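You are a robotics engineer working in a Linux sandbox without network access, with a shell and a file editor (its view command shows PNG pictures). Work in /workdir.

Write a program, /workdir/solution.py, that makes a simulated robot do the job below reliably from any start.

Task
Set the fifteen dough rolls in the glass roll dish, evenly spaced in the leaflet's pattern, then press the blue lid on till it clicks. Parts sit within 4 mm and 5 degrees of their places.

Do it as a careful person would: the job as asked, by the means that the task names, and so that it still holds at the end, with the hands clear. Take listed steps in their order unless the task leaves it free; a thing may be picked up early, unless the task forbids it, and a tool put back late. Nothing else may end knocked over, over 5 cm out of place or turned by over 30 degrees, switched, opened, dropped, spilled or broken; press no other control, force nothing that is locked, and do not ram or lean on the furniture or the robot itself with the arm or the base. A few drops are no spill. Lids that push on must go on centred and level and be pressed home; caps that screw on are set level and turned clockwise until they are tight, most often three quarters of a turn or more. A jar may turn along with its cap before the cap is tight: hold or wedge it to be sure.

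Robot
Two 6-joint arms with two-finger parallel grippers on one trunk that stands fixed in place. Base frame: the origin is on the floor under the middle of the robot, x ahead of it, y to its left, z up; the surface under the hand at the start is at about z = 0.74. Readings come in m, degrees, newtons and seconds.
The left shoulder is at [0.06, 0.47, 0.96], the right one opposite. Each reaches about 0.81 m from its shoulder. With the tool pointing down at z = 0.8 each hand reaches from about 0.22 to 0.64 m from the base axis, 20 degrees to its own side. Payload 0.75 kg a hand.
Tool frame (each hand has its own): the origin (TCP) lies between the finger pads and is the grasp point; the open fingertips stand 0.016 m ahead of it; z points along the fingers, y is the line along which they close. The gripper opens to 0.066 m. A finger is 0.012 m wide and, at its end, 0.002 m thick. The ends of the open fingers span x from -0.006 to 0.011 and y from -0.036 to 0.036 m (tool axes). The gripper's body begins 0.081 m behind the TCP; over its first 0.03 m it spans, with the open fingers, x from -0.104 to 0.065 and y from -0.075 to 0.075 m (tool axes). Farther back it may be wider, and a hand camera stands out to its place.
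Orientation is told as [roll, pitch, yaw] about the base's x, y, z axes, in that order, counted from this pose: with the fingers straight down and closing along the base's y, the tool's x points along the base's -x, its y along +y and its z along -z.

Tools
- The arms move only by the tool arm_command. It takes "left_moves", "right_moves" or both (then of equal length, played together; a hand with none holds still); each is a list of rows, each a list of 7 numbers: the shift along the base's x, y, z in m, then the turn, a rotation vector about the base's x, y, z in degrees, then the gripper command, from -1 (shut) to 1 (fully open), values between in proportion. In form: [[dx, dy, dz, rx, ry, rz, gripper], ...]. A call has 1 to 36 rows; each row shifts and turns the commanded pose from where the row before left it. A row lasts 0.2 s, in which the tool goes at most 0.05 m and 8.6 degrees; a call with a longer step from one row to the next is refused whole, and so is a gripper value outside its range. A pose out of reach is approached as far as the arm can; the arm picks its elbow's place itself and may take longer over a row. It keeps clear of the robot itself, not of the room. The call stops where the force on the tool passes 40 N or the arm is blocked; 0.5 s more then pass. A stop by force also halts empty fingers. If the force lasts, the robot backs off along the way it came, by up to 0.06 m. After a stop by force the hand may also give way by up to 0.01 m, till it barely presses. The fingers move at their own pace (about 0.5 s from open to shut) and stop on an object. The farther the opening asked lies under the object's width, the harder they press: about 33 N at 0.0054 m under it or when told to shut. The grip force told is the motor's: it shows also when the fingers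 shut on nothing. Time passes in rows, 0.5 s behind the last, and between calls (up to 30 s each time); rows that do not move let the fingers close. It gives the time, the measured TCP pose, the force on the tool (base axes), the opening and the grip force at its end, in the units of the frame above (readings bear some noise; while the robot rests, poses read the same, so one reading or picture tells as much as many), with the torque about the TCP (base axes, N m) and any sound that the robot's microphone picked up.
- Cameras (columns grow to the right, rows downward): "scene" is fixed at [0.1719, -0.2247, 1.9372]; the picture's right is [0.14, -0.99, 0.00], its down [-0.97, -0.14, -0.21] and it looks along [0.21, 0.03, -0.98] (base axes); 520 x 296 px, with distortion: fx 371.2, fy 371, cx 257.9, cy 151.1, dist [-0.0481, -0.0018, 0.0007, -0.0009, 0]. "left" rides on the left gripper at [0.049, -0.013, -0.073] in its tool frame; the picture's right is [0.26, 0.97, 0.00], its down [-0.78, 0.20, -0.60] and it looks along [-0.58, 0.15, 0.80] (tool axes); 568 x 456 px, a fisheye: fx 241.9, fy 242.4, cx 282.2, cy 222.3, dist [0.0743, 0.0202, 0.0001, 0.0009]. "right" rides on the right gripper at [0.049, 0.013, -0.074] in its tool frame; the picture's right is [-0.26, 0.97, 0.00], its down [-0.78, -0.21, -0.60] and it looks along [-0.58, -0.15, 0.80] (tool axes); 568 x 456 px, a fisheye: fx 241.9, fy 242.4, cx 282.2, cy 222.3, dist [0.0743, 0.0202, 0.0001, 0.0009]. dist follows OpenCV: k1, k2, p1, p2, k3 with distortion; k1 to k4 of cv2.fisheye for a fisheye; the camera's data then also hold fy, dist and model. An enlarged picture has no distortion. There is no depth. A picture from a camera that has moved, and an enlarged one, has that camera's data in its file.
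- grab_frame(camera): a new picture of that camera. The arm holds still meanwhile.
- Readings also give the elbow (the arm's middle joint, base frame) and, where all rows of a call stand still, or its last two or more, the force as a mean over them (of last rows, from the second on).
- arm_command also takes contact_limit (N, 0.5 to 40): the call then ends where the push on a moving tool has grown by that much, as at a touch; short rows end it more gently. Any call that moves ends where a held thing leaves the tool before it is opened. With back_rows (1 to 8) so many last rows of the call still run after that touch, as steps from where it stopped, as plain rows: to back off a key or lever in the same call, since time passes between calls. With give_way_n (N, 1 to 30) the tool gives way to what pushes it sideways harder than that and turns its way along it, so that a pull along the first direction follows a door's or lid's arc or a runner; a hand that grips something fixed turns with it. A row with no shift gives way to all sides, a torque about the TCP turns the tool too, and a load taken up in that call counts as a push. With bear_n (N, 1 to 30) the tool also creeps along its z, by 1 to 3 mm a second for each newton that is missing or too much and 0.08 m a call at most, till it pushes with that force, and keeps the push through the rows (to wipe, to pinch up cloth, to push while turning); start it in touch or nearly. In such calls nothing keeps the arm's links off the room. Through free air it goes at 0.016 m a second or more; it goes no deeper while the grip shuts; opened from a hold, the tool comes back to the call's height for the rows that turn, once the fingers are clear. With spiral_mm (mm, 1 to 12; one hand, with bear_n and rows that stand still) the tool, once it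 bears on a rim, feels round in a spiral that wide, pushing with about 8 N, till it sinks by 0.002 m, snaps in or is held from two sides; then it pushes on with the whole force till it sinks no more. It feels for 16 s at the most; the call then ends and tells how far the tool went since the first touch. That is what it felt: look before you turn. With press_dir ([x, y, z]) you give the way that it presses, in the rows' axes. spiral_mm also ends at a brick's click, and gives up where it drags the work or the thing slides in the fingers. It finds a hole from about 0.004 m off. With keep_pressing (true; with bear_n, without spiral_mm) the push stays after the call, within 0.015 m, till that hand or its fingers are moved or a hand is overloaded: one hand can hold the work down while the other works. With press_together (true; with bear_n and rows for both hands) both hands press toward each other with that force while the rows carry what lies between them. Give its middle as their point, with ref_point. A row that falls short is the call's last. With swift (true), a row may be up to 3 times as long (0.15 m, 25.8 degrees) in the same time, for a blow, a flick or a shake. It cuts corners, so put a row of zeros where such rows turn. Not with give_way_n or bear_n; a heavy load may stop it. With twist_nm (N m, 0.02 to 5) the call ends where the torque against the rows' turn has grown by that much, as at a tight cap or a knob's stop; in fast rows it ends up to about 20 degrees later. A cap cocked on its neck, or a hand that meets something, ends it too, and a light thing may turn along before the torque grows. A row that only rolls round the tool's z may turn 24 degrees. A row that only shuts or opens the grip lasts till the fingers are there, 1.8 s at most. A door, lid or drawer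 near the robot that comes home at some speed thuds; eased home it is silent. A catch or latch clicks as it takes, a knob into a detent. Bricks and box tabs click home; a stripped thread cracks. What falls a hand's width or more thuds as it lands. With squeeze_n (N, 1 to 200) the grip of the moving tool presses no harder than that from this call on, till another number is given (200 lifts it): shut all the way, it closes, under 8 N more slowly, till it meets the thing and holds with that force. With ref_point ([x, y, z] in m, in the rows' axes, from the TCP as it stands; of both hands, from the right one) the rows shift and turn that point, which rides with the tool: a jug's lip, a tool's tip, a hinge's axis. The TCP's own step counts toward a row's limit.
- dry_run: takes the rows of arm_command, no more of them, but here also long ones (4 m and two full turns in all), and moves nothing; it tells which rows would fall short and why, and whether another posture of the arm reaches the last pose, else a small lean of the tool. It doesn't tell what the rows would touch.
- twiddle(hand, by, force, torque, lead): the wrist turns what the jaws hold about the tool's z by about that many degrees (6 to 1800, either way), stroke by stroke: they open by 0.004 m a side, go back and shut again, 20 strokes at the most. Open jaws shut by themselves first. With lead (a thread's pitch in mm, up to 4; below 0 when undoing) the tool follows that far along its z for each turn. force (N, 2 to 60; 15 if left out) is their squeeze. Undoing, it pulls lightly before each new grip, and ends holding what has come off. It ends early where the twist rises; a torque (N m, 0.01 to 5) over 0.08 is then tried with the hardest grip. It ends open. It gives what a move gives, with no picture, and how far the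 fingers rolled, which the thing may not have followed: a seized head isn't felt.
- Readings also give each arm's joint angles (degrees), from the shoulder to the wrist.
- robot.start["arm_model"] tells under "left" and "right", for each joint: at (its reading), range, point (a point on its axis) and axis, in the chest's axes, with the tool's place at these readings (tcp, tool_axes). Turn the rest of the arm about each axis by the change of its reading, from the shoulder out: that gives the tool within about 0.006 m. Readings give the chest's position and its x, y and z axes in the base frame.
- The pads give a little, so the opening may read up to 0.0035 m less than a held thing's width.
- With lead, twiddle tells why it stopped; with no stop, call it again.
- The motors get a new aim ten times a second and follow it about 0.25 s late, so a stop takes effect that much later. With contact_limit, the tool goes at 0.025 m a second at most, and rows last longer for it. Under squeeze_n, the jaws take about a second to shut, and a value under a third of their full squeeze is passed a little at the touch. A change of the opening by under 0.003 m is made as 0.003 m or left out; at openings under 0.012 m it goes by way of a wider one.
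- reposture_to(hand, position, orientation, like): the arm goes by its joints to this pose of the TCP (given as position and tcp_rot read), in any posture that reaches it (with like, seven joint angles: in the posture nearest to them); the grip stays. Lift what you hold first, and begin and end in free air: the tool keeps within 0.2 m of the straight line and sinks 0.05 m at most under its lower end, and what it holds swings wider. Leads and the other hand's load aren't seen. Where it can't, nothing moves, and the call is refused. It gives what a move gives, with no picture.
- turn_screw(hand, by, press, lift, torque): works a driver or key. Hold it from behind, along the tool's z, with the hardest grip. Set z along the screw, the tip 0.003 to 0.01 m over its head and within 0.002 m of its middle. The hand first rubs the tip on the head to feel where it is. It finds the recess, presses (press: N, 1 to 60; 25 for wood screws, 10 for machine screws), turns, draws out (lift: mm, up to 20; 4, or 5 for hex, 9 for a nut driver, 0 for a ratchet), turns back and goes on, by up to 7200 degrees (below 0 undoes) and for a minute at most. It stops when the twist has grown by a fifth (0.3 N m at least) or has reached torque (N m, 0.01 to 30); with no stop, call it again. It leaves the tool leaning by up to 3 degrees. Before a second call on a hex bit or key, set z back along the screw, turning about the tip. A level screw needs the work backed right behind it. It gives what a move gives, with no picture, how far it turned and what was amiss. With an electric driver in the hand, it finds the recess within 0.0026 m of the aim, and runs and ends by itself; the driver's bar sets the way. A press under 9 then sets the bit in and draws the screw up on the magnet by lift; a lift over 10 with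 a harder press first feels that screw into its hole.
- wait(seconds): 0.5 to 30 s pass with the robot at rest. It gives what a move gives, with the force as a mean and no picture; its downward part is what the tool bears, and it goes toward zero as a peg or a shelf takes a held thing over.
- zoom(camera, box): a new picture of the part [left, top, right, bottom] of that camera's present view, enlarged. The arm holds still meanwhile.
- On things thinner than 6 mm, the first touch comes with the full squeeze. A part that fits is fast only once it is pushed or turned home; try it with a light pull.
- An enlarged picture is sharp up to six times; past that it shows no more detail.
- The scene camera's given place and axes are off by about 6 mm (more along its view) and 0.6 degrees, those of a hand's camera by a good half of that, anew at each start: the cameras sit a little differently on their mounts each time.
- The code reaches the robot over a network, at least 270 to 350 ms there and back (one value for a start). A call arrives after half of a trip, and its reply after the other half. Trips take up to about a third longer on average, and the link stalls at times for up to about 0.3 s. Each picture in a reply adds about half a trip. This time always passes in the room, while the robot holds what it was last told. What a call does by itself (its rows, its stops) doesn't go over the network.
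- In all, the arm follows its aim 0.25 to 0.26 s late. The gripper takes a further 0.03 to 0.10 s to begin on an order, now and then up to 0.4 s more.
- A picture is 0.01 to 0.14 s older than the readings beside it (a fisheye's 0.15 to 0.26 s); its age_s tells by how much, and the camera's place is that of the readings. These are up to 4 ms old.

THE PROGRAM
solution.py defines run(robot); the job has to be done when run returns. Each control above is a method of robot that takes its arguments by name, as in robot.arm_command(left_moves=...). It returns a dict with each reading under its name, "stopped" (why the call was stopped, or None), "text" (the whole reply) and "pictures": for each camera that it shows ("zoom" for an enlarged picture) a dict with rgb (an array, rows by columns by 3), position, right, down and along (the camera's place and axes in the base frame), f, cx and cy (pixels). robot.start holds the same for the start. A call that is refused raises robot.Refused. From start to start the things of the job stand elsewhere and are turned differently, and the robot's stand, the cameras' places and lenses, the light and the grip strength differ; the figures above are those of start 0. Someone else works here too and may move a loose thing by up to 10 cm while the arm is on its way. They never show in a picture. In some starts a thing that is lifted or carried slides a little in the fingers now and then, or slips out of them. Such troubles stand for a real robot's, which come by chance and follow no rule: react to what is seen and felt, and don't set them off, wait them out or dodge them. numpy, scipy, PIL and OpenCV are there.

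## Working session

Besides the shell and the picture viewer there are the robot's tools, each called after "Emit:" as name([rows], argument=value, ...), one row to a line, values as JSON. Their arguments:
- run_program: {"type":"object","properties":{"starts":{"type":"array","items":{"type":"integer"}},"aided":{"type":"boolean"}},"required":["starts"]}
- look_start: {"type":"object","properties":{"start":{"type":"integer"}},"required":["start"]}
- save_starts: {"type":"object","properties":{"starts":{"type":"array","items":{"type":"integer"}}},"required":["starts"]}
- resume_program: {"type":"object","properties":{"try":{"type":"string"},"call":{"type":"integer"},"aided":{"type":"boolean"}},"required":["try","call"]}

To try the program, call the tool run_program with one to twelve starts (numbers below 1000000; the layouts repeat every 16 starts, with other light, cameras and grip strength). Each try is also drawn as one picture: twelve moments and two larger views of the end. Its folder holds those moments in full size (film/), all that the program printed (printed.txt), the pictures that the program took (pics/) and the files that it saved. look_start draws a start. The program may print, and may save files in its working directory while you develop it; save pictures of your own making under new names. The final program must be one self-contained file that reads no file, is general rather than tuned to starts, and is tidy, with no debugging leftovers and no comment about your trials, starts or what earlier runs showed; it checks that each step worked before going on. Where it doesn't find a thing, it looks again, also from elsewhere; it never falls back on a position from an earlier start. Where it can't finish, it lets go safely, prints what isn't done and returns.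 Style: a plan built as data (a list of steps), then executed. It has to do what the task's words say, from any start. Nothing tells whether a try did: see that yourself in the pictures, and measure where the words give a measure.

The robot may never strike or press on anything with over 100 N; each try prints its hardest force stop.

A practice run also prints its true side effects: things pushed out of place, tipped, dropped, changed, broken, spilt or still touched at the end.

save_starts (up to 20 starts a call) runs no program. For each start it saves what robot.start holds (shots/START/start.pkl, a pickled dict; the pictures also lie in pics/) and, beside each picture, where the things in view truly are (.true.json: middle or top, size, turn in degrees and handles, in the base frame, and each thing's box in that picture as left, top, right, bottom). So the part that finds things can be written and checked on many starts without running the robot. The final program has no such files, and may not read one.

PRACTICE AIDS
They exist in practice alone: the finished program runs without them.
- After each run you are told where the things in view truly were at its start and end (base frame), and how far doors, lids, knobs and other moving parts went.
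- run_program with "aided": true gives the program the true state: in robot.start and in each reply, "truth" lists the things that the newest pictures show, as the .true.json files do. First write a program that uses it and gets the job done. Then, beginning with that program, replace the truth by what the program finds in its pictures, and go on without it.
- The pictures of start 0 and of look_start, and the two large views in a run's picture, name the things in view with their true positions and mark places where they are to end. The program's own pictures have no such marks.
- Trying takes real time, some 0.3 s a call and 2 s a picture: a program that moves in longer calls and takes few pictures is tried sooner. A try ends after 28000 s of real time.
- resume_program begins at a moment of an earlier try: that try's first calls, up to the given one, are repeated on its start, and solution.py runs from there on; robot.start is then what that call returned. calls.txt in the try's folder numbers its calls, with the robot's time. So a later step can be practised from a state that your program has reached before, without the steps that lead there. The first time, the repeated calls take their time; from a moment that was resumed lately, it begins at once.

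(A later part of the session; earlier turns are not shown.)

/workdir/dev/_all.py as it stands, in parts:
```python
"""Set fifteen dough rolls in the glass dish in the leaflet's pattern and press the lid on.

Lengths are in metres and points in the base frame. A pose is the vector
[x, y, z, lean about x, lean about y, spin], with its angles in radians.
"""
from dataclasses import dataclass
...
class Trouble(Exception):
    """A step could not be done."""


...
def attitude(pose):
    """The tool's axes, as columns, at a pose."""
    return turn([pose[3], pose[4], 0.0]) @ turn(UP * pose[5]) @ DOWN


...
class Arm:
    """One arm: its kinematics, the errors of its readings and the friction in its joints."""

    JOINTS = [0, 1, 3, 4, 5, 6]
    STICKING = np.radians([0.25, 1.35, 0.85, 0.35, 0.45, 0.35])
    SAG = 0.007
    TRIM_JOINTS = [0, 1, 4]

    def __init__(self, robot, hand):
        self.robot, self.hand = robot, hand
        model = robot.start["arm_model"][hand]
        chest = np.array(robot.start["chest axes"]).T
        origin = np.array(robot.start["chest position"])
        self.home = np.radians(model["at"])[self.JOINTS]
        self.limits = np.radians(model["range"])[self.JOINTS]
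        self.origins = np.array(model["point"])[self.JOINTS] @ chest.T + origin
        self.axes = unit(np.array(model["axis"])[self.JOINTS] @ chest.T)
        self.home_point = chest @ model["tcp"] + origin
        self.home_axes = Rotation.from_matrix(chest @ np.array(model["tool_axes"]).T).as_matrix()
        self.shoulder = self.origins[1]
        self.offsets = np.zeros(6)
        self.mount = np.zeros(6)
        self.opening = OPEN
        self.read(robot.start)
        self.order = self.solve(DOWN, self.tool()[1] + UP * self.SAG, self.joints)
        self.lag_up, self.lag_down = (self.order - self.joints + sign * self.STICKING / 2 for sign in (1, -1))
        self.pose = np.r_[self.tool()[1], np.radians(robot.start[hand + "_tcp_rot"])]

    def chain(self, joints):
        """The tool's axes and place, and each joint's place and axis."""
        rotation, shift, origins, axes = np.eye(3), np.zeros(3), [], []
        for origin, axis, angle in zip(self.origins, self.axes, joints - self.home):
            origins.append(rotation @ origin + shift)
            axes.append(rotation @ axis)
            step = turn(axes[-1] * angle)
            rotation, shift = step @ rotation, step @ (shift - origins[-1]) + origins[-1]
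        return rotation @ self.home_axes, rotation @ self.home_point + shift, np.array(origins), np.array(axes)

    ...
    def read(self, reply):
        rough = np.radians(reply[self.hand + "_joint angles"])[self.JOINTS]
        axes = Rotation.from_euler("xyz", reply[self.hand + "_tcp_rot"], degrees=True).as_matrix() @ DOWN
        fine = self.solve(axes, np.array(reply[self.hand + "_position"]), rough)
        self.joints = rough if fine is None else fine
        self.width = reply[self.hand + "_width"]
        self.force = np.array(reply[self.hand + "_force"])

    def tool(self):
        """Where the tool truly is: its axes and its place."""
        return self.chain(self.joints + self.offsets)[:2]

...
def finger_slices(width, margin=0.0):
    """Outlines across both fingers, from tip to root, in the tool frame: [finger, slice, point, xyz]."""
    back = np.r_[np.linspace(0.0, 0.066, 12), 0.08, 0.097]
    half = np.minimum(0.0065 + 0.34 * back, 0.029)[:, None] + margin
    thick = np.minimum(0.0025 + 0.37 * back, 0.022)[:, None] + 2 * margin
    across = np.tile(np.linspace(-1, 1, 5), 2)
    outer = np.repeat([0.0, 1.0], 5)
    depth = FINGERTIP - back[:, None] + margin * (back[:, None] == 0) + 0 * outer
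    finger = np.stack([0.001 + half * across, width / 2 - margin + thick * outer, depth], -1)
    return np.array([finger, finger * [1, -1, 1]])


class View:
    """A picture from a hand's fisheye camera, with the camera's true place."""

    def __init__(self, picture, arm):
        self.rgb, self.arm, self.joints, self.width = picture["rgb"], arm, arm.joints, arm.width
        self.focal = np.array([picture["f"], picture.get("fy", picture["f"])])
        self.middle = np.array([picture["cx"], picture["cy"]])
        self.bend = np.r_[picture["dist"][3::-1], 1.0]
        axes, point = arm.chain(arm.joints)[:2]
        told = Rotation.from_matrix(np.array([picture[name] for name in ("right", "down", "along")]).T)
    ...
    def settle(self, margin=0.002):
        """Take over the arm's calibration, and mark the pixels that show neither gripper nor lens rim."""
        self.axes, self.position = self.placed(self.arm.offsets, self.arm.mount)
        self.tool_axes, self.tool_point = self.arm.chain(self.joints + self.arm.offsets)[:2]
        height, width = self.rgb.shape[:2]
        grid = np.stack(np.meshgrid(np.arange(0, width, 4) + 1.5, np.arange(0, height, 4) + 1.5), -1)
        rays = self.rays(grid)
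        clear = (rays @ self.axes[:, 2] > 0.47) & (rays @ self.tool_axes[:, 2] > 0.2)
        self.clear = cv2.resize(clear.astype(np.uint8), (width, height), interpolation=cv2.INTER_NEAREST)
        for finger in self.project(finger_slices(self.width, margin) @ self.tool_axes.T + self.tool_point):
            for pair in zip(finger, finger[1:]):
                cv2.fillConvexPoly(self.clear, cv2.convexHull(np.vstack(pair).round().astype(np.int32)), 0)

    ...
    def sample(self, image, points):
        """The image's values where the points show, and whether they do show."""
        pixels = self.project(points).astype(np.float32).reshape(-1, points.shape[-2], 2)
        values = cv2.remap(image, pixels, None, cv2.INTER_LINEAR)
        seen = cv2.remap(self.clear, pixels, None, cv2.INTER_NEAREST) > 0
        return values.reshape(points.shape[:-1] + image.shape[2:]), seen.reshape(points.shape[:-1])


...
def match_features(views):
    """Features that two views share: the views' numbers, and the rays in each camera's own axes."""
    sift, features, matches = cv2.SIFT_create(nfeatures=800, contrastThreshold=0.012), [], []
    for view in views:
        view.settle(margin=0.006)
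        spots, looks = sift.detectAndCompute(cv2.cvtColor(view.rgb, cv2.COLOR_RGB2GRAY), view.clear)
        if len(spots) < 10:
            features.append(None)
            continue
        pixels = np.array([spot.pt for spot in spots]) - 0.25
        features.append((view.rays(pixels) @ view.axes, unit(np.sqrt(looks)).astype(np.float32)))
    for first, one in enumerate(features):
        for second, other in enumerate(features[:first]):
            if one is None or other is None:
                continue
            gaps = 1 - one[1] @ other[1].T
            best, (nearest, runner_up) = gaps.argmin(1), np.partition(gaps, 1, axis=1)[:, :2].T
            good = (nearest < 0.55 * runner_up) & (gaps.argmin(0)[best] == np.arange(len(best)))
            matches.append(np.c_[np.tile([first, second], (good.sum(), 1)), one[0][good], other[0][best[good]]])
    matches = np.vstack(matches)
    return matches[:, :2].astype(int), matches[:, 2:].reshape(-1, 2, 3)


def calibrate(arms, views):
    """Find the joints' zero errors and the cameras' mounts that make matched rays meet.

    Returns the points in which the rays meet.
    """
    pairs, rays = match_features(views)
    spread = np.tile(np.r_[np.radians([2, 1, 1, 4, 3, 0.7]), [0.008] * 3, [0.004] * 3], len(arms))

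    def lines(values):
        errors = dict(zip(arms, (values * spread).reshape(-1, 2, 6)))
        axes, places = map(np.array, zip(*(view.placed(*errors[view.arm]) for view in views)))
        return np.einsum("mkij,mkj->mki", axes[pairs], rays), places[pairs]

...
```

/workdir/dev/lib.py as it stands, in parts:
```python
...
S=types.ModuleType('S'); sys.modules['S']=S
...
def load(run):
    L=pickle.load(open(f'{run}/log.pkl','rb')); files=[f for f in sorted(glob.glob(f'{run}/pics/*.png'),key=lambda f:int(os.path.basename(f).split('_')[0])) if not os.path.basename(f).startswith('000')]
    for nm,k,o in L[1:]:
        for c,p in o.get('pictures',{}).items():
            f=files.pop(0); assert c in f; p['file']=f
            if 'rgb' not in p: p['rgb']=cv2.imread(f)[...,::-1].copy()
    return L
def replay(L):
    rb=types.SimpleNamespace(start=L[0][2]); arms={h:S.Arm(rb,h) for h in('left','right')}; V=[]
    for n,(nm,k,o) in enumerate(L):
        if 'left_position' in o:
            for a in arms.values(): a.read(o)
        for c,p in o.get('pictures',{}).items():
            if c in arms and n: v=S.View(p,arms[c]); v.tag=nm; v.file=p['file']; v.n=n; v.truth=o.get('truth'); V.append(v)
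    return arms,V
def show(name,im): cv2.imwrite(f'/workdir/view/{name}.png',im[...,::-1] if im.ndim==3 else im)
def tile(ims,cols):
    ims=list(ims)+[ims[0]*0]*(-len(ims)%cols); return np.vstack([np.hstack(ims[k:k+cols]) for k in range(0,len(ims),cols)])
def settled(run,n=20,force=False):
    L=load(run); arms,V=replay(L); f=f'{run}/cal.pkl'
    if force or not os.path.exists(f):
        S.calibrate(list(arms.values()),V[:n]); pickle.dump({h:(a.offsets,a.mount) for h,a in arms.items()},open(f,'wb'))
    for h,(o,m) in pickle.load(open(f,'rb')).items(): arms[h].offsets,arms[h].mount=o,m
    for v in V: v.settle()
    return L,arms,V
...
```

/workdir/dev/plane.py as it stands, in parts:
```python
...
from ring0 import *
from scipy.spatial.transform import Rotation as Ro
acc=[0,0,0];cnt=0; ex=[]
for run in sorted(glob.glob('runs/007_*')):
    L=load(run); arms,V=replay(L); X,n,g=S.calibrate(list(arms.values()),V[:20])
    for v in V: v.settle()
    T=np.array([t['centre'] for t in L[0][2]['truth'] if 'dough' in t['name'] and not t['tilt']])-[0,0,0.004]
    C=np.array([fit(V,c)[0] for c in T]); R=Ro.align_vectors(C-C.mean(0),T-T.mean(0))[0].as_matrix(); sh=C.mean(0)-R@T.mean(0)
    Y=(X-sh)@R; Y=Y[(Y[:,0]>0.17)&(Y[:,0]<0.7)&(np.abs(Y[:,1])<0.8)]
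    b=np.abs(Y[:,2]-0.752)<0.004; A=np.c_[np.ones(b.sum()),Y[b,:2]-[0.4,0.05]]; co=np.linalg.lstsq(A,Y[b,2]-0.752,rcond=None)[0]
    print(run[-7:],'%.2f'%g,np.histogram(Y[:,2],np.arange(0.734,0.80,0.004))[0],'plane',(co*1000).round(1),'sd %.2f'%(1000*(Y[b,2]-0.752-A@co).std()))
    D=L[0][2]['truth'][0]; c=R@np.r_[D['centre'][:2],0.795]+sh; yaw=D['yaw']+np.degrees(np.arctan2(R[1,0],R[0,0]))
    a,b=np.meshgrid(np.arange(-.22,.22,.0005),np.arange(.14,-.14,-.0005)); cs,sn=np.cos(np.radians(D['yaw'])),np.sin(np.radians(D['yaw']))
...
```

```bash
cd /workdir && cat > src/p1_arm.py <<'E'
"""Set fifteen dough rolls in the glass dish in the leaflet's pattern and press the lid on.

Lengths are in metres and angles in radians. Points are in the base frame, levelled on the
table. A pose is the vector [x, y, z, lean about x, lean about y, spin].
"""
import itertools
from dataclasses import dataclass, field

import cv2
import numpy as np
from scipy import ndimage
from scipy.optimize import linear_sum_assignment
from scipy.spatial.transform import Rotation

DOWN = np.diag([-1.0, 1.0, -1.0])
UP = np.array([0.0, 0.0, 1.0])
OPEN = 0.066
FINGERTIP = 0.016

TABLE = 0.74
BOARD = TABLE + 0.012
DISH_FLOOR = TABLE + 0.005
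DISH_RIM = TABLE + 0.055
RADIUS = 0.022  # a roll is a ball of this radius, cut flat at FOOT below its centre
FOOT = 0.014


class Trouble(Exception):
    """A step could not be done."""


# ---------------------------------------------------------------- geometry

def turn(vector):
    return cv2.Rodrigues(np.asarray(vector, float))[0]


def turn_vector(matrix):
    return Rotation.from_matrix(matrix).as_rotvec()


def unit(vectors):
    return vectors / (np.linalg.norm(vectors, axis=-1, keepdims=True) + 1e-12)


def distance(one, other):
    return np.linalg.norm(np.subtract(one, other), axis=-1)


def lattice(*spans):
    return np.stack(np.meshgrid(*spans, indexing="ij"), -1)


def attitude(pose):
    """The tool's axes, as columns, at a pose."""
    return turn([pose[3], pose[4], 0.0]) @ turn(UP * pose[5]) @ DOWN


def in_degrees(x, y, z, lean_x=0.0, lean_y=0.0, spin=0.0):
    return np.r_[x, y, z, np.radians([lean_x, lean_y, spin])]


def shifted(pose, shift):
    return np.r_[pose[:3] + shift, pose[3:]]


# -------------------------------------------------------------------- arms

class Arm:
    """One arm: its kinematics, the errors of its readings and the friction in its joints."""

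    JOINTS = [0, 1, 3, 4, 5, 6]
    STICKING = np.radians([0.25, 1.35, 0.85, 0.35, 0.45, 0.35])
    SPARE = np.radians([8, 5, 18, 8, 5, 8])
    TRIM_JOINTS = [0, 1, 4]
    SAG = 0.007

    def __init__(self, robot, hand):
        self.robot, self.hand = robot, hand
        model = robot.start["arm_model"][hand]
        chest = np.array(robot.start["chest axes"]).T
        origin = np.array(robot.start["chest position"])
        self.home = np.radians(model["at"])[self.JOINTS]
        self.limits = np.radians(model["range"])[self.JOINTS]
        self.origins = np.array(model["point"])[self.JOINTS] @ chest.T + origin
        self.axes = unit(np.array(model["axis"])[self.JOINTS] @ chest.T)
        self.home_point = chest @ model["tcp"] + origin
        self.home_axes = Rotation.from_matrix(chest @ np.array(model["tool_axes"]).T).as_matrix()
        self.shoulder = self.origins[1]
        self.side = np.sign(self.shoulder[1])
        self.offsets, self.mount = np.zeros(6), np.zeros(6)
        self.stand = np.eye(3), np.zeros(3)
        self.opening = OPEN
        self.read(robot.start)
        self.order = self.solve(DOWN, self.tool()[1] + UP * self.SAG, self.joints)
        self.lag_up, self.lag_down = (self.order - self.joints + sign * self.STICKING / 2 for sign in (1, -1))
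        self.pose = np.r_[self.tool()[1], 0.0, 0.0, 0.0]

    def chain(self, joints, stand=(np.eye(3), np.zeros(3))):
        """The tool's axes and place, and each joint's place and axis."""
        (rotation, shift), origins, axes = stand, [], []
        for origin, axis, angle in zip(self.origins, self.axes, joints - self.home):
            origins.append(rotation @ origin + shift)
            axes.append(rotation @ axis)
            step = turn(axes[-1] * angle)
            rotation, shift = step @ rotation, step @ (shift - origins[-1]) + origins[-1]
        return rotation @ self.home_axes, rotation @ self.home_point + shift, np.array(origins), np.array(axes)

    def solve(self, axes, point, joints):
        """The joint angles near `joints` at which the readings would show the tool so, or None."""
        for _ in range(25):
            now_axes, now_point, origins, joint_axes = self.chain(joints)
            error = np.r_[point - now_point, turn_vector(axes @ now_axes.T)]
            if np.abs(error).max() < 1e-5:
                return joints
            jacobian = np.r_[np.cross(joint_axes, now_point - origins).T, joint_axes.T]
            step = np.linalg.lstsq(jacobian, error, rcond=None)[0]
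            joints = joints + step / max(1.0, np.abs(step).max() / 0.4)
        return None

    def joints_at(self, pose, near=None):
        """The joint readings at which the tool truly has this pose, or None."""
        if near is None:
            way = pose[:2] - self.shoulder[:2]
            heading = -self.side * np.arctan2(way[1], way[0])
            near = np.array([heading, 0.3, 1.5, 0.0, 1.3, heading + self.side * pose[5]])
        rotation, shift = self.stand
        joints = self.solve(rotation.T @ attitude(pose), (pose[:3] - shift) @ rotation, near + self.offsets)
        return None if joints is None else joints - self.offsets

    def reaches(self, pose):
        joints = self.joints_at(pose)
        return joints is not None and joints[4] > 0.25 and bool(
            np.all((joints > self.limits[:, 0] + self.SPARE) & (joints < self.limits[:, 1] - self.SPARE)))

    def read(self, reply):
        rough = np.radians(reply[self.hand + "_joint angles"])[self.JOINTS]
        axes = Rotation.from_euler("xyz", reply[self.hand + "_tcp_rot"], degrees=True).as_matrix() @ DOWN
        fine = self.solve(axes, np.array(reply[self.hand + "_position"]), rough)
        self.joints = rough if fine is None else fine
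        self.width = reply[self.hand + "_width"]
        self.force = np.array(reply[self.hand + "_force"])

    def tool(self):
        """Where the tool truly is: its axes and its place."""
        return self.chain(self.joints + self.offsets, self.stand)[:2]

    def look(self):
        return View(self.robot.grab_frame(camera=self.hand)["pictures"][self.hand], self)
E
cat > src/p2_view.py <<'E'


# ---------------------------------------------------------------- pictures

def finger_slices(width, margin=0.0):
    """Outlines across both fingers, from tip to root, in the tool frame: [finger, slice, point, xyz]."""
    back = np.r_[np.linspace(0.0, 0.066, 12), 0.08, 0.097][:, None]
    half = np.minimum(0.0065 + 0.33 * back, 0.029) + margin
    inner, outer = 0.07 * back - margin, np.minimum(0.0025 + 0.37 * back, 0.022) + margin
    across = np.tile(np.linspace(-1, 1, 5), 2)
    outside = np.repeat([False, True], 5)
    depth = FINGERTIP - back + margin * (back == 0) + 0 * across
    finger = np.stack([0.001 + half * across, width / 2 + np.where(outside, outer, inner), depth], -1)
    return np.array([finger, finger * [1, -1, 1]])


class View:
    """A picture from a hand's fisheye camera, with the camera's true place."""

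    def __init__(self, picture, arm):
        self.rgb, self.arm, self.joints, self.width = picture["rgb"], arm, arm.joints, arm.width
        self.tone = cv2.GaussianBlur(np.log(self.rgb.astype(np.float32) + 20), (0, 0), 0.8)
        self.focal = np.array([picture["f"], picture.get("fy", picture["f"])])
        self.middle = np.array([picture["cx"], picture["cy"]])
        self.bend = np.r_[picture["dist"][3::-1], 1.0]
        axes, point = arm.chain(arm.joints)[:2]
        told = Rotation.from_matrix(np.array([picture[name] for name in ("right", "down", "along")]).T)
        self.on_tool = axes.T @ told.as_matrix(), axes.T @ (picture["position"] - point)
        self.settle()

    def placed(self, offsets, mount):
        axes, point = self.arm.chain(self.joints + offsets, self.arm.stand)[:2]
        return axes @ turn(mount[:3]) @ self.on_tool[0], point + axes @ (self.on_tool[1] + mount[3:])

    def settle(self, margin=0.002):
        """Take over the arm's calibration, and mark the pixels that show neither gripper nor lens rim."""
        self.axes, self.position = self.placed(self.arm.offsets, self.arm.mount)
        self.tool_axes, self.tool_point = self.arm.chain(self.joints + self.arm.offsets, self.arm.stand)[:2]
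        height, width = self.rgb.shape[:2]
        rays = self.rays(np.stack(np.meshgrid(np.arange(0, width, 4) + 1.5, np.arange(0, height, 4) + 1.5), -1))
        clear = (rays @ self.axes[:, 2] > 0.47) & (rays @ self.tool_axes[:, 2] > 0.2)
        self.clear = cv2.resize(clear.astype(np.uint8), (width, height), interpolation=cv2.INTER_NEAREST)
        self.clear[[0, 1, -2, -1]] = self.clear[:, [0, 1, -2, -1]] = 0
        for finger in self.project(finger_slices(self.width, margin) @ self.tool_axes.T + self.tool_point):
            for pair in zip(finger, finger[1:]):
                cv2.fillConvexPoly(self.clear, cv2.convexHull(np.vstack(pair).round().astype(np.int32)), 0)

    def project(self, points):
        local = (points - self.position) @ self.axes
        off_axis = np.hypot(local[..., 0], local[..., 1]) + 1e-12
        angle = np.arctan2(off_axis, local[..., 2])
        scale = angle * np.polyval(self.bend, angle ** 2) / off_axis
        return local[..., :2] * scale[..., None] * self.focal + self.middle

    def rays(self, pixels):
        flat = (pixels - self.middle) / self.focal
        angles = np.linspace(0.0, 1.6, 400)
        angle = np.interp(np.linalg.norm(flat, axis=-1), angles * np.polyval(self.bend, angles ** 2), angles)
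        return np.concatenate([unit(flat) * np.sin(angle)[..., None], np.cos(angle)[..., None]], -1) @ self.axes.T

    def sample(self, image, points):
        """The image's values where the points show, and whether they do show."""
        pixels = self.project(points).astype(np.float32).reshape(-1, points.shape[-2], 2)
        values = cv2.remap(image, pixels, None, cv2.INTER_LINEAR)
        seen = cv2.remap(self.clear, pixels, None, cv2.INTER_NEAREST) > 0
        return values.reshape(points.shape[:-1] + image.shape[2:]), seen.reshape(points.shape[:-1])

    def slopes(self, image, points, normals, steps):
        """How the image changes per pixel along each normal, and where that can be seen."""
        values, seen = self.sample(image, points[:, None] + normals[:, None] * steps[:, None])
        pixels_per_step = (steps[1] - steps[0]) * self.focal[0] / distance(points, self.position)
        slopes = np.gradient(values, axis=1).T / pixels_per_step
        return (slopes * seen.T).T, seen


# ------------------------------------------------------------- calibration

def match_features(views):
    """Features that two views share: the views' numbers, and the rays in each camera's own axes."""
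    sift, features, matches = cv2.SIFT_create(nfeatures=800, contrastThreshold=0.012), {}, []
    for number, view in enumerate(views):
        view.settle(margin=0.006)
        spots, looks = sift.detectAndCompute(cv2.cvtColor(view.rgb, cv2.COLOR_RGB2GRAY), view.clear)
        if len(spots) >= 10:
            pixels = np.array([spot.pt for spot in spots]) - 0.25
            features[number] = view.rays(pixels) @ view.axes, unit(np.sqrt(looks)).astype(np.float32)
    for (first, one), (second, other) in itertools.combinations(features.items(), 2):
        gaps = 1 - one[1] @ other[1].T
        best, (nearest, runner_up) = gaps.argmin(1), np.partition(gaps, 1, axis=1)[:, :2].T
        good = (nearest < 0.55 * runner_up) & (gaps.argmin(0)[best] == np.arange(len(best)))
        matches.append(np.c_[np.tile([first, second], (good.sum(), 1)), one[0][good], other[0][best[good]]])
    matches = np.vstack(matches)
    return matches[:, :2].astype(int), matches[:, 2:].reshape(-1, 2, 3)


def levelling(points):
    """The turn and shift that lay the plane of most points, the floury board's top, level at its height."""
    points = points[np.abs(points[:, 2] - BOARD) < 0.02]
    if len(points) < 100:
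        raise Trouble("too little of the board was seen to level the arms on it")
    middle = np.median(points, axis=0)
    terms, heights = np.c_[points[:, :2] - middle[:2], np.ones(len(points))], points[:, 2] - middle[2]
    plane = np.zeros(3)
    for scale in np.geomspace(0.005, 0.0015, 15):
        weights = np.exp(-((heights - terms @ plane) / scale) ** 2 / 2)
        plane = np.linalg.solve(terms.T * weights @ terms, terms.T @ (weights * heights))
    rotation = turn([-plane[1], plane[0], 0.0])
    return rotation, np.r_[middle[:2], BOARD] - rotation @ (middle + UP * plane[2])


def calibrate(arms, views):
    """Find the joints' zero errors and the cameras' mounts that make matched rays meet."""
    for arm in arms:
        arm.stand = np.eye(3), np.zeros(3)
    pairs, rays = match_features(views)
    spread = np.tile(np.r_[np.radians([2, 1, 1, 4, 3, 0.7]), [0.008] * 3, [0.004] * 3], len(arms))

    def lines(values):
        errors = dict(zip(arms, (values * spread).reshape(-1, 2, 6)))
        axes, places = map(np.array, zip(*(view.placed(*errors[view.arm]) for view in views)))
        return np.einsum("mkij,mkj->mki", axes[pairs], rays), places[pairs]

    def misses(values):
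        ways, places = lines(values)
        normals = np.cross(ways, unit(places[:, 1] - places[:, 0])[:, None])
        miss = (normals[:, 0] * ways[:, 1]).sum(1) / np.sqrt((normals ** 2).sum((1, 2)) + 1e-4)
        return miss * views[0].focal[0]

    values, prior = np.zeros(len(spread)), np.eye(len(spread))
    for scale in (12, 8, 5, 3, 2, 1.2, 0.8, 0.5, 0.4, 0.4, 0.4, 0.4):
        miss = misses(values)
        slopes = np.array([misses(values + 1e-3 * step) - miss for step in prior]).T / 1e-3
        weights = 1 / (1 + (miss / (2 * scale)) ** 2) ** 2 / scale ** 2 / 20
        values -= np.linalg.solve(slopes.T * weights @ slopes + prior, slopes.T @ (weights * miss) + values)
    good = np.abs(misses(values)) < 0.6
    if good.mean() < 0.4:
        raise Trouble("the hands' pictures do not agree with each other")
    ways, places = lines(values)
    normal = np.cross(ways[:, 0], ways[:, 1])
    size = np.linalg.norm(normal, axis=1) + 1e-9
    reach = (np.cross(places[:, 1] - places[:, 0], ways[:, 1]) * normal).sum(1) / size ** 2
    stand = levelling((places[:, 0] + ways[:, 0] * reach[:, None])[good & (reach > 0.1) & (size > 0.15)])
    for arm, (offsets, mount) in zip(arms, (values * spread).reshape(-1, 2, 6)):
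        arm.offsets, arm.mount, arm.stand = offsets, mount, stand
    for view in views:
        view.settle()
E
cat > src/p3_find.py <<'E'


# ---------------------------------------------------------- outline fitting

class Edges:
    """Edge strengths at even steps across an outline, one row for each of its points."""

    def __init__(self, strengths, steps):
        self.strengths, self.steps = strengths, steps

    def under(self, offsets):
        """The strength at each point when the points lie at these offsets."""
        where = np.clip((offsets - self.steps[0]) / (self.steps[1] - self.steps[0]), 0, len(self.steps) - 1.001)
        rows, index = np.arange(len(self.strengths)), where.astype(int)
        low, high = self.strengths[rows, index], self.strengths[rows, index + 1]
        return low + (high - low) * (where - index)

    def settle(self, slopes, spread, change, base=0.0, scales=(0.002, 0.0015, 0.001, 0.001, 0.0007, 0.0007, 0.0007)):
        """The change near `change` that draws the outline onto its edges; `spread` bounds it softly."""
        for scale in scales:
            gaps = (self.steps - (base + slopes @ change)[:, None]) / scale
            pull = np.maximum(self.strengths, 0) ** 3 * np.exp(-gaps ** 2 / 2)
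            targets = pull @ self.steps / (pull.sum(1) + 1e-9) - base
            weights = pull.max(1) / 0.002 ** 2
            scaled = slopes * spread
            change = spread * np.linalg.solve(scaled.T * weights @ scaled + np.eye(len(spread)),
                                              scaled.T @ (weights * targets))
        return change


# ------------------------------------------------------------------- rolls

def roll_reach(upward):
    """How far a roll extends from its centre in a direction with this part along its axis."""
    flat = -FOOT * upward + np.sqrt((RADIUS ** 2 - FOOT ** 2) * np.maximum(1 - upward ** 2, 0))
    return np.where(upward < -FOOT / RADIUS, flat, RADIUS)


def facing(view, centre, count):
    """Directions all round the line of sight to a point, and that line's own direction."""
    sight = unit(centre - view.position)
    side = unit(np.cross(sight, view.axes[:, 1]))
    angles = np.linspace(0, 2 * np.pi, count, endpoint=False)[:, None]
    return np.cos(angles) * side + np.sin(angles) * np.cross(sight, side), sight


def roll_edges(views, centre, span=0.012):
    """The edges round a roll's silhouettes, with the outward normal and the view's number of each."""
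    steps = RADIUS + np.arange(-span, span + 1e-6, 0.0005)
    normals, strengths, numbers = [np.zeros((0, 3))], [np.zeros((0, len(steps)))], []
    for number, view in enumerate(views):
        tip = RADIUS / distance(centre, view.position)
        if not 0.05 < tip < 0.5:
            continue
        round_it, sight = facing(view, centre, 36)
        outward = round_it * np.sqrt(1 - tip ** 2) - tip * sight
        slopes, seen = view.slopes(view.tone, np.tile(centre, (36, 1)), outward, steps)
        shown = seen[:, np.abs(steps - RADIUS) < 0.003].all(1)
        if shown.sum() >= 10:
            size = np.linalg.norm(2.5 * slopes - 1.5 * slopes.mean(-1, keepdims=True), axis=-1)
            size = ndimage.gaussian_filter1d(size[shown], 1.0, axis=1)
            strengths.append(size / (size.max(1, keepdims=True) + 0.03))
            normals.append(outward[shown])
            numbers += [number] * shown.sum()
    return Edges(np.vstack(strengths), steps), np.vstack(normals), np.array(numbers, int)


def fit_roll(views, centre, search=0.006, rise=0.006, axis=UP):
    """Lay a roll on its silhouettes: its centre, how well they match, and how many full rings were seen."""
    spread = np.array([search, search, rise])
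    for span, count in ((0.007 + 1.5 * search, 4), (0.008, 0)):
        edges, normals, _ = roll_edges(views, centre, span)
        if not len(normals):
            return centre, 0.0, 0.0
        base = roll_reach(normals @ axis)
        changes = lattice(*(np.linspace(-1, 1, 2 * min(count, int(size / 0.0015)) + 1) * size * (size >= 0.0015) * (count > 0)
                            for size in spread)).reshape(-1, 3)
        change = changes[edges.under(base + changes @ normals.T).mean(1).argmax()]
        change = edges.settle(normals, spread * [1, 1, 0.3], change, base)
        centre = centre + change
    offsets = base + normals @ change
    contrast = edges.under(offsets) - (edges.under(offsets - 0.004) + edges.under(offsets + 0.004)) / 2
    return centre, contrast.mean(), len(normals) / 36


def roll_candidates(views, count=70):
    """Places where many edges of the pictures could belong to one roll's silhouette, likeliest first."""
    corner, cell, shape = np.array([0.16, -0.9]), 0.003, (190, 490)
    levels = TABLE + FOOT + np.array([0.0, 0.006, 0.012, 0.019])
    votes = np.zeros((len(levels),) + shape)
    for view in views:
        tone = 2.5 * view.tone - 1.5 * view.tone.mean(-1, keepdims=True)
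        slopes = [cv2.Sobel(tone, cv2.CV_32F, *way, scale=1 / 8) for way in ((1, 0), (0, 1))]
        strongest = np.hypot(*slopes).argmax(-1)[..., None]
        slopes = [np.take_along_axis(slope, strongest, -1)[..., 0] for slope in slopes]
        edges = cv2.Canny(*((1000 * slope).astype(np.int16) for slope in slopes), 15, 30, L2gradient=True)
        rows, columns = np.nonzero(edges * view.clear)
        pixels, along = np.c_[columns, rows], np.c_[-slopes[1][rows, columns], slopes[0][rows, columns]]
        rays = view.rays(pixels)
        normals = unit(np.cross(rays, view.rays(pixels + unit(along))))
        for (number, level), sign in itertools.product(enumerate(levels), (1, -1)):
            starts = view.position + sign * RADIUS * normals
            reach = (level - starts[:, 2]) / np.minimum(rays[:, 2], -1e-3)
            cells = np.round((starts[:, :2] + reach[:, None] * rays[:, :2] - corner) / cell).astype(int)
            good = (reach < 0.45) & (cells >= 0).all(1) & (cells < shape).all(1)
            np.add.at(votes[number], tuple(cells[good].T), reach[good])
    votes = ndimage.gaussian_filter(votes, (0, 1, 1)) - ndimage.gaussian_filter(votes, (0, 4, 4))
    peaks = np.argwhere(votes == ndimage.maximum_filter(votes, (7, 9, 9)))
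    peaks = peaks[np.argsort(-votes[tuple(peaks.T)])[:count]]
    return np.c_[corner + cell * peaks[:, 1:], levels[peaks[:, 0]]]
E
python3 - <<'E'
s=open('/workdir/dev/lib.py').read()
s=s.replace("{h:(a.offsets,a.mount) for h,a in arms.items()}","{h:(a.offsets,a.mount,a.stand) for h,a in arms.items()}").replace("for h,(o,m) in pickle.load(open(f,'rb')).items(): arms[h].offsets,arms[h].mount=o,m","for h,(o,m,st) in pickle.load(open(f,'rb')).items(): arms[h].offsets,arms[h].mount,arms[h].stand=o,m,st")
s+='''
from scipy.spatial.transform import Rotation as Ro
def truth_rolls(T):
    return [dict(t,kind=t['name'].split()[0],c=np.array(t['centre'])-[0,0,0.004*np.cos(np.radians(t['tilt']))]) for t in T if 'dough' in t['name']]
def align(V,T):
    """rigid map truth -> my frame"""
    A=np.array([t['c'] for t in T if not t['tilt']]); C=np.array([S.fit_roll(V,c,0.009,0.004)[0] for c in A]); w=np.ones(len(A))
    for _ in range(4):
        ma,mc=np.average(A,0,w),np.average(C,0,w); R=Ro.align_vectors(C-mc,A-ma,weights=w)[0].as_matrix(); sh=mc-R@ma; w=1/(1+(np.linalg.norm(A@R.T+sh-C,axis=1)/0.002)**2)
    return R,sh
'''
open('/workdir/dev/lib.py','w').write(s)
E
rm runs/*/cal.pkl; cat > dev/t2.py <<'E'
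import sys,time; sys.path.insert(0,'dev')
from lib import *
for run in sorted(glob.glob('runs/007_*')):
    L,arms,V=settled(run); V=V[:20]; T=truth_rolls(L[0][2]['truth']); R,sh=align(V,T); A=np.array([t['c'] for t in T])@R.T+sh
    t0=time.time(); C=S.roll_candidates(V); t1=time.time(); F=[S.fit_roll(V,c) for c in C]; t2=time.time()
    P=np.array([f[0] for f in F]); D=S.distance(P[:,None],A); hit=D.argmin(0); false=[k for k in range(len(F)) if D[k].min()>0.04]
    print(run[-7:],'%.1f %.1f'%(t1-t0,t2-t1),'rank',hit.max(),'err %.1f'%(D.min(0).max()*1000),'dz',np.percentile([1000*(P[h][2]-t['c'][2]) for h,t in zip(hit,T)],[0,50,100]).round(1),'true',sorted((round(F[h][1],2),round(F[h][2],1)) for h in hit)[:2],'false',[(round(F[k][1],2),round(F[k][2],1),P[k].round(2).tolist()) for k in sorted(false,key=lambda k:-F[k][1])[:2]])
E
python3 dev/t2.py | sed 's/np.float64//g'
```

```text
start32 0.7 1.0 rank 14 err 4.1 dz [-0.7  0.1  3.6] true [((0.23), 7.4), ((0.25), 7.6)] false [((0.16), 4.5, [0.66, 0.01, 0.77]), ((0.14), 3.0, [0.25, -0.56, 0.76])]
start33 0.7 0.9 rank 14 err 2.4 dz [-0.9  0.4  1. ] true [((0.27), 8.3), ((0.31), 5.6)] false [((0.14), 2.0, [0.33, -0.64, 0.76]), ((0.13), 8.1, [0.51, 0.17, 0.76])]
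start34 0.8 1.1 rank 14 err 1.1 dz [-0.7 -0.   1. ] true [((0.27), 6.9), ((0.33), 8.8)] false [((0.19), 1.9, [0.54, -0.66, 0.76]), ((0.18), 2.0, [0.3, -0.65, 0.76])]
start37 0.6 0.9 rank 14 err 12.7 dz [-0.8  0.2  9.8] true [((0.18), 6.0), ((0.31), 7.7)] false [((0.15), 5.2, [0.19, -0.13, 0.76]), ((0.14), 3.0, [0.35, -0.64, 0.77])]
start38 0.6 0.9 rank 14 err 1.3 dz [-0.8  0.5  1.5] true [((0.28), 7.0), ((0.31), 8.1)] false [((0.2), 5.1, [0.62, -0.07, 0.77]), ((0.17), 7.7, [0.42, 0.03, 0.77])]
start39 0.6 0.9 rank 14 err 1.9 dz [-0.6  0.4  1.4] true [((0.27), 6.6), ((0.3), 7.6)] false [((0.22), 3.2, [0.66, -0.06, 0.77]), ((0.14), 6.3, [0.54, 0.01, 0.75])]
start40 0.6 1.1 rank 14 err 0.9 dz [-0.6  0.4  1.2] true [((0.26), 6.8), ((0.3), 6.9)] false [((0.15), 2.0, [0.28, -0.64, 0.77]), ((0.14), 7.0, [0.51, 0.06, 0.76])]
start41 0.7 1.1 rank 14 err 3.4 dz [-0.8  0.   2.7] true [((0.32), 8.5), ((0.33), 4.6)] false [((0.13), 6.8, [0.32, 0.17, 0.75]), ((0.13), 4.0, [0.62, 0.13, 0.77])]
start42 0.7 1.1 rank 14 err 4.1 dz [-1.   0.1  3.3] true [((0.16), 6.0), ((0.21), 7.9)] false [((0.17), 5.2, [0.63, -0.01, 0.77]), ((0.17), 7.9, [0.39, 0.2, 0.76])]
start43 0.8 1.1 rank 14 err 1.5 dz [-0.8  0.3  1.6] true [((0.26), 6.4), ((0.26), 8.0)] false [((0.15), 5.0, [0.64, 0.02, 0.77]), ((0.14), 7.9, [0.42, 0.09, 0.76])]
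start44 0.8 1.1 rank 14 err 3.5 dz [-2.7  0.1  3.3] true [((0.19), 5.5), ((0.34), 3.6)] false [((0.15), 6.1, [0.63, -0.0, 0.77]), ((0.15), 5.3, [0.63, 0.01, 0.77])]
start45 0.8 1.0 rank 14 err 1.0 dz [-0.9 -0.   0.7] true [((0.33), 7.6), ((0.37), 8.1)] false [((0.24), 5.2, [0.59, -0.05, 0.76]), ((0.2), 5.1, [0.6, -0.08, 0.76])]
```

```bash
cd /workdir && cat >> dev/lib.py <<'E'
def dataset(pat='runs/007_*'):
    out=[]
    for run in sorted(glob.glob(pat)):
        L,arms,V=settled(run); T=truth_rolls(L[0][2]['truth']); f=run+'/align.pkl'
        if not os.path.exists(f): pickle.dump(align(V[:20],T),open(f,'wb'))
        R,sh=pickle.load(open(f,'rb'))
        for t in T: t['p']=R@t['c']+sh
        out.append(types.SimpleNamespace(run=run,L=L,arms=arms,V=V,T=T,R=R,sh=sh))
    return out
def crop(v,c,half=0.04,n=160):
    d=S.unit(c-v.position); u=S.unit(np.cross(d,S.UP)); w=np.cross(d,u); g=np.linspace(-half,half,n)
    return cv2.remap(v.rgb,v.project(c+g[None,:,None]*u+g[:,None,None]*w).astype(np.float32),None,cv2.INTER_CUBIC)
E
cat > dev/t3.py <<'E'
import sys,time; sys.path.insert(0,'dev')
from lib import *
from scipy import ndimage
DS=dataset()
def make(variant,boost=1.5,g0=0.03,k=2.0):
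  def roll_edges(views, centre, span=0.012):
    RADIUS=S.RADIUS
    steps = RADIUS + np.arange(-span, span + 0.004, 0.0005)
    normals, strengths, numbers = [np.zeros((0, 3))], [np.zeros((0, len(steps)))], []
    for number, view in enumerate(views):
        tip = RADIUS / S.distance(centre, view.position)
        if not 0.05 < tip < 0.5: continue
        round_it, sight = S.facing(view, centre, 36)
        outward = round_it * np.sqrt(1 - tip ** 2) - tip * sight
        slopes, seen = view.slopes(view.tone, np.tile(centre, (36, 1)), outward, steps)
        shown = seen[:, np.abs(steps - RADIUS) < 0.003].all(1)
        if shown.sum() >= 10:
            size = np.linalg.norm((1+boost) * slopes - boost * slopes.mean(-1, keepdims=True), axis=-1)
            size = ndimage.gaussian_filter1d(size[shown], 1.0, axis=1)
            if variant==0: E=size / (size.max(1, keepdims=True) + g0)
            else:
                beyond=ndimage.uniform_filter1d(size,7,axis=1,mode='nearest')[:,np.minimum(np.arange(len(steps))+9,len(steps)-1)]
                peak=size/(ndimage.maximum_filter1d(size,9 if variant==1 else 13,axis=1)+1e-6)
                E=peak*size/(size+k*beyond+g0)
            strengths.append(E); normals.append(outward[shown]); numbers += [number] * shown.sum()
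    return S.Edges(np.vstack(strengths), steps), np.vstack(normals), np.array(numbers, int)
  return roll_edges
for args in [(0,),(1,),(1,1.5,0.03,4),(2,1.5,0.03,4),(2,3,0.04,4),(2,3,0.04,8),(2,5,0.06,4)]:
    S.roll_edges=make(*args); rng=np.random.default_rng(0); M={};O={};Fs=[]
    for d in DS:
        for t in d.T:
            if t['tilt']: continue
            key=t['kind'][0]+('b' if t['c'][2]>0.76 else 't')
            c,s,n=S.fit_roll(d.V[:20],t['p']+rng.uniform(-.004,.004,3)); M.setdefault(key,[]).append(np.r_[(c-t['p'])*1000,s])
            for v in d.V:
                w=t['p']-v.position
                if np.linalg.norm(w)<0.26 and S.unit(w)[2]<-0.7:
                    c,s,n=S.fit_roll([v],t['p']+rng.uniform(-.005,.005,3)*[1,1,0],0.008,0.0005)
                    if n>0.7:
                        O.setdefault(key,[]).append(np.r_[(c-t['p'])*1000,s])
                        q=t['p']+np.r_[rng.uniform(-.1,.1,2),0]
                        if min(S.distance(q,u['p']) for u in d.T)>0.04:
                            c,s,n=S.fit_roll([v],q,0.008,0.0005)
                            if n>0.7: Fs.append(s)
    print(args,'false',np.percentile(Fs,[50,95,99,100]).round(2))
    for key in sorted(M):
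        m=np.array(M[key]);o=np.array(O[key]); print('  ',key,'multi xy',np.percentile(np.hypot(m[:,0],m[:,1]),[50,100]).round(1),'z',np.percentile(m[:,2],[0,50,100]).round(1),'s',m[:,3].min().round(2),'| single',len(o),np.percentile(np.hypot(o[:,0],o[:,1]),[50,95,100]).round(1),'s',np.percentile(o[:,3],[0,5,50]).round(2))
E
python3 dev/t3.py
```

```text
(0,) false [0.09 0.16 0.21 0.23]
   pb multi xy [0.5 1. ] z [-1.1 -0.4  0.6] s 0.21 | single 17 [0.8 3.5 4.4] s [0.15 0.18 0.32]
   pt multi xy [0.6 2.1] z [-1.8 -0.3  1.3] s 0.31 | single 7 [0.4 1.  1. ] s [0.31 0.32 0.44]
   rb multi xy [0.4 1.1] z [-0.8 -0.3  0.6] s 0.16 | single 23 [0.5 1.6 2.2] s [0.12 0.17 0.38]
   rt multi xy [0.4 1.3] z [-1.2 -0.1  1.7] s 0.45 | single 5 [0.5 0.7 0.7] s [0.61 0.63 0.69]
   wb multi xy [0.4 1.1] z [-0.3  0.4  0.9] s 0.42 | single 29 [0.4 1.1 1.2] s [0.53 0.55 0.63]
   wt multi xy [0.4 1.9] z [-2.1  0.5  2.4] s 0.58 | single 7 [0.4 0.7 0.7] s [0.73 0.75 0.79]
(1,) false [0.06 0.12 0.16 0.17]
   pb multi xy [0.4 1.1] z [-1.2 -0.2  1. ] s 0.22 | single 17 [0.5 1.1 1.4] s [0.16 0.19 0.27]
   pt multi xy [0.7 2.3] z [-2.2 -0.   2.1] s 0.28 | single 7 [0.5 0.9 1. ] s [0.3  0.32 0.42]
   rb multi xy [0.5 1. ] z [-1.2 -0.   1.3] s 0.12 | single 23 [0.6 1.2 7.8] s [0.08 0.1  0.25]
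   rt multi xy [0.6 1.6] z [-1.6  0.1  2.4] s 0.36 | single 5 [0.4 0.8 0.8] s [0.52 0.52 0.57]
   wb multi xy [0.4 1.1] z [-0.2  0.4  1.2] s 0.33 | single 29 [0.5 1.  1.1] s [0.34 0.38 0.49]
   wt multi xy [0.5 2. ] z [-2.2  0.8  2.6] s 0.46 | single 7 [0.4 0.7 0.7] s [0.62 0.64 0.68]
(1, 1.5, 0.03, 4) false [0.04 0.08 0.1  0.1 ]
   pb multi xy [0.7 1.1] z [-1.9 -0.   1.8] s 0.18 | single 17 [0.6 1.1 1.4] s [0.14 0.16 0.23]
   pt multi xy [0.8 2.3] z [-3.  -0.   2.2] s 0.21 | single 7 [0.6 0.9 1. ] s [0.24 0.27 0.37]
   rb multi xy [0.6 1.3] z [-2.4  0.2  1.8] s 0.09 | single 23 [0.6 1.7 7.7] s [0.09 0.09 0.19]
   rt multi xy [0.8 2.7] z [-2.4 -0.2  2.6] s 0.26 | single 5 [0.4 0.9 0.9] s [0.44 0.44 0.48]
   wb multi xy [0.5 1.1] z [-0.4  0.5  1.4] s 0.27 | single 29 [0.4 1.  1. ] s [0.27 0.31 0.41]
   wt multi xy [0.6 2.2] z [-2.2  1.   2.6] s 0.34 | single 7 [0.4 0.7 0.7] s [0.54 0.56 0.6 ]
(2, 1.5, 0.03, 4) false [0.03 0.09 0.1  0.1 ]
   pb multi xy [0.7 1.1] z [-1.9 -0.   1.8] s 0.19 | single 17 [0.6 1.4 1.5] s [0.14 0.15 0.25]
   pt multi xy [0.9 2.3] z [-3.  -0.   2.2] s 0.22 | single 7 [0.6 0.9 1. ] s [0.26 0.28 0.4 ]
   rb multi xy [0.6 1.3] z [-2.4  0.2  1.8] s 0.1 | single 23 [0.6 1.7 7.7] s [0.09 0.1  0.22]
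   rt multi xy [0.8 2.6] z [-2.4 -0.2  2.6] s 0.28 | single 5 [0.4 0.9 0.9] s [0.47 0.47 0.51]
   wb multi xy [0.5 1.1] z [-0.4  0.5  1.4] s 0.29 | single 29 [0.4 1.  1. ] s [0.31 0.34 0.44]
   wt multi xy [0.6 2.2] z [-2.2  1.   2.6] s 0.36 | single 7 [0.4 0.7 0.7] s [0.57 0.58 0.63]
(2, 3, 0.04, 4) false [0.02 0.1  0.1  0.1 ]
   pb multi xy [0.6 1.1] z [-2.2 -0.   1.9] s 0.2 | single 17 [0.6 1.5 2. ] s [0.14 0.17 0.27]
   pt multi xy [0.9 2.4] z [-3.2  0.   2.3] s 0.21 | single 7 [0.6 1.1 1.1] s [0.27 0.29 0.38]
   rb multi xy [0.6 1.3] z [-2.7  0.2  1.9] s 0.1 | single 23 [0.5 1.4 1.7] s [0.1  0.11 0.23]
   rt multi xy [0.8 2.3] z [-2.1  0.   2.6] s 0.29 | single 5 [0.4 0.9 0.9] s [0.54 0.55 0.57]
   wb multi xy [0.5 1.3] z [-0.4  0.5  1.6] s 0.27 | single 29 [0.5 1.  1.1] s [0.28 0.31 0.41]
   wt multi xy [0.7 2.1] z [-2.3  1.   2.6] s 0.28 | single 7 [0.4 0.8 0.8] s [0.53 0.54 0.6 ]
(2, 3, 0.04, 8) false [0.01 0.05 0.06 0.06]
   pb multi xy [0.7 1.4] z [-2.7 -0.   2.9] s 0.11 | single 17 [0.6 2.2 3.6] s [0.03 0.08 0.18]
   pt multi xy [1.1 2.6] z [-3.6  0.2  2.7] s 0.13 | single 7 [0.6 1.1 1.2] s [0.2  0.22 0.29]
   rb multi xy [0.7 1.9] z [-3.4  0.3  3.2] s 0.05 | single 23 [ 0.8  7.4 11.2] s [0.01 0.06 0.15]
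   rt multi xy [1.3 3.2] z [-3.2 -1.   3.1] s 0.18 | single 5 [0.4 1.  1. ] s [0.43 0.43 0.44]
   wb multi xy [0.6 3.5] z [-2.5  0.6  2.2] s 0.11 | single 29 [0.5 1.1 1.2] s [0.19 0.19 0.31]
   wt multi xy [1.1 2.8] z [-2.8  1.   3.2] s 0.18 | single 7 [0.6 0.9 1. ] s [0.42 0.42 0.47]
(2, 5, 0.06, 4) false [0.03 0.09 0.1  0.11]
   pb multi xy [0.6 1.3] z [-2.3 -0.   1.9] s 0.19 | single 17 [0.5 1.6 2.5] s [0.12 0.19 0.26]
   pt multi xy [1.  2.8] z [-3.2  0.1  2.6] s 0.19 | single 7 [0.8 1.2 1.3] s [0.28 0.29 0.36]
   rb multi xy [0.6 1.3] z [-2.9  0.2  2. ] s 0.1 | single 23 [ 0.5  1.5 11. ] s [0.09 0.12 0.24]
   rt multi xy [0.8 1.9] z [-1.9  0.1  2.7] s 0.3 | single 5 [0.4 0.8 0.8] s [0.59 0.59 0.61]
   wb multi xy [0.5 1.4] z [-0.5  0.5  1.8] s 0.23 | single 29 [0.5 1.2 1.2] s [0.26 0.28 0.39]
   wt multi xy [1.  2.8] z [-2.4  1.1  3.1] s 0.22 | single 7 [0.5 0.9 0.9] s [0.49 0.49 0.56]
```

```bash
cd /workdir && cat > dev/t4.py <<'E'
import sys,time; sys.path.insert(0,'dev')
from lib import *
DS=dataset(); rng=np.random.default_rng(0); rows=[]; F=[]
def feats(v,c):
    ring,sight=S.facing(v,c,24); P=c+ring[None]*np.linspace(0.004,0.018,6)[:,None,None]
    t,seen=v.sample(v.tone,P)
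    if seen.mean()<0.8: return None
    t=t[seen]; rough=np.abs(v.tone[...,1]-cv2.GaussianBlur(v.tone[...,1],(0,0),0.003*242/S.distance(c,v.position))); r=v.sample(rough,P)[0][seen].mean()
    if not hasattr(v,'grey'):
        G=S.lattice(np.arange(0.22,0.66,0.01),np.arange(-0.7,0.4,0.01),[0.74])[:,:,0]; g,s=v.sample(v.tone,G); g=g[s&(S.distance(G,v.position)<0.5)]
        g=g[np.ptp(g,axis=1)<0.25]; v.grey=np.median(g,0)
    m=t.mean(0)-v.grey; ch=t[:,0]-t[:,2]
    return [m[1],m[0]-m[1],m[1]-m[2],r,ch.std()]
for d in DS:
    for v in d.V:
        for t in d.T:
            w=t['p']-v.position
            if np.linalg.norm(w)<0.33 and S.unit(w)[2]<-0.6:
                f=feats(v,t['p'])
                if f is not None: F.append(['wrp'.index(t['kind'][0])]+f)
                if t['kind']=='rye' and np.linalg.norm(w)<0.28:
                    c,s,n=S.fit_roll([v],t['p'],0.008,0.0005)
                    if n>0.7: rows.append((s,crop(v,t['p'],0.05,200)))
                q=t['p']+np.r_[rng.uniform(-.06,.06,2),0]
                if t['c'][2]>0.762 and min(S.distance(q,u['p']) for u in d.T)>0.045:
                    f=feats(v,q)
                    if f is not None: F.append([3]+f)
F=np.array(F); im=np.full((600,1800,3),255,np.uint8); col=[(230,200,0),(160,40,0),(0,0,0),(0,170,255)]
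for k,(a,b) in enumerate([(2,1),(2,3),(4,5)]):
    lo,hi=F[:,[a,b]].min(0),F[:,[a,b]].max(0); print(a,b,lo,hi)
    for f in F:
        p=(f[[a,b]]-lo)/(hi-lo)*580+10; cv2.circle(im,(int(p[0])+600*k,600-int(p[1])),2,col[int(f[0])],-1)
for k in range(4): print(k,(F[:,0]==k).sum(),np.percentile(F[F[:,0]==k,1:],[1,50,99],axis=0).T.round(2).tolist())
rows.sort(key=lambda r:r[0]); print([round(r[0],2) for r in rows[:18]])
show('a',np.vstack([im,tile([r[1] for r in rows[:18]],9)]))
E
python3 dev/t4.py | sed 's/np.float64//g'
```

```text
2 1 [-0.0536 -0.972 ] [0.2813 0.8498]
2 3 [-0.0536 -0.0094] [0.2813 0.3128]
4 5 [0.004  0.0051] [0.1318 0.22  ]
0 208 [[0.49, 0.69, 0.81], [-0.05, 0.05, 0.11], [0.07, 0.19, 0.22], [0.01, 0.02, 0.03], [0.03, 0.09, 0.14]]
1 177 [[-0.1, 0.06, 0.2], [0.24, 0.26, 0.28], [0.22, 0.26, 0.28], [0.02, 0.02, 0.03], [0.02, 0.03, 0.08]]
2 133 [[-0.07, 0.1, 0.25], [0.05, 0.06, 0.09], [0.06, 0.09, 0.14], [0.06, 0.1, 0.13], [0.04, 0.07, 0.11]]
3 135 [[-0.92, 0.22, 0.55], [-0.0, 0.16, 0.28], [-0.0, 0.17, 0.3], [0.01, 0.03, 0.07], [0.01, 0.08, 0.22]]
[(0.09), (0.13), (0.16), (0.17), (0.17), (0.18), (0.19), (0.19), (0.2), (0.21), (0.21), (0.22), (0.22), (0.23), (0.24), (0.24), (0.24), (0.24)]
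```

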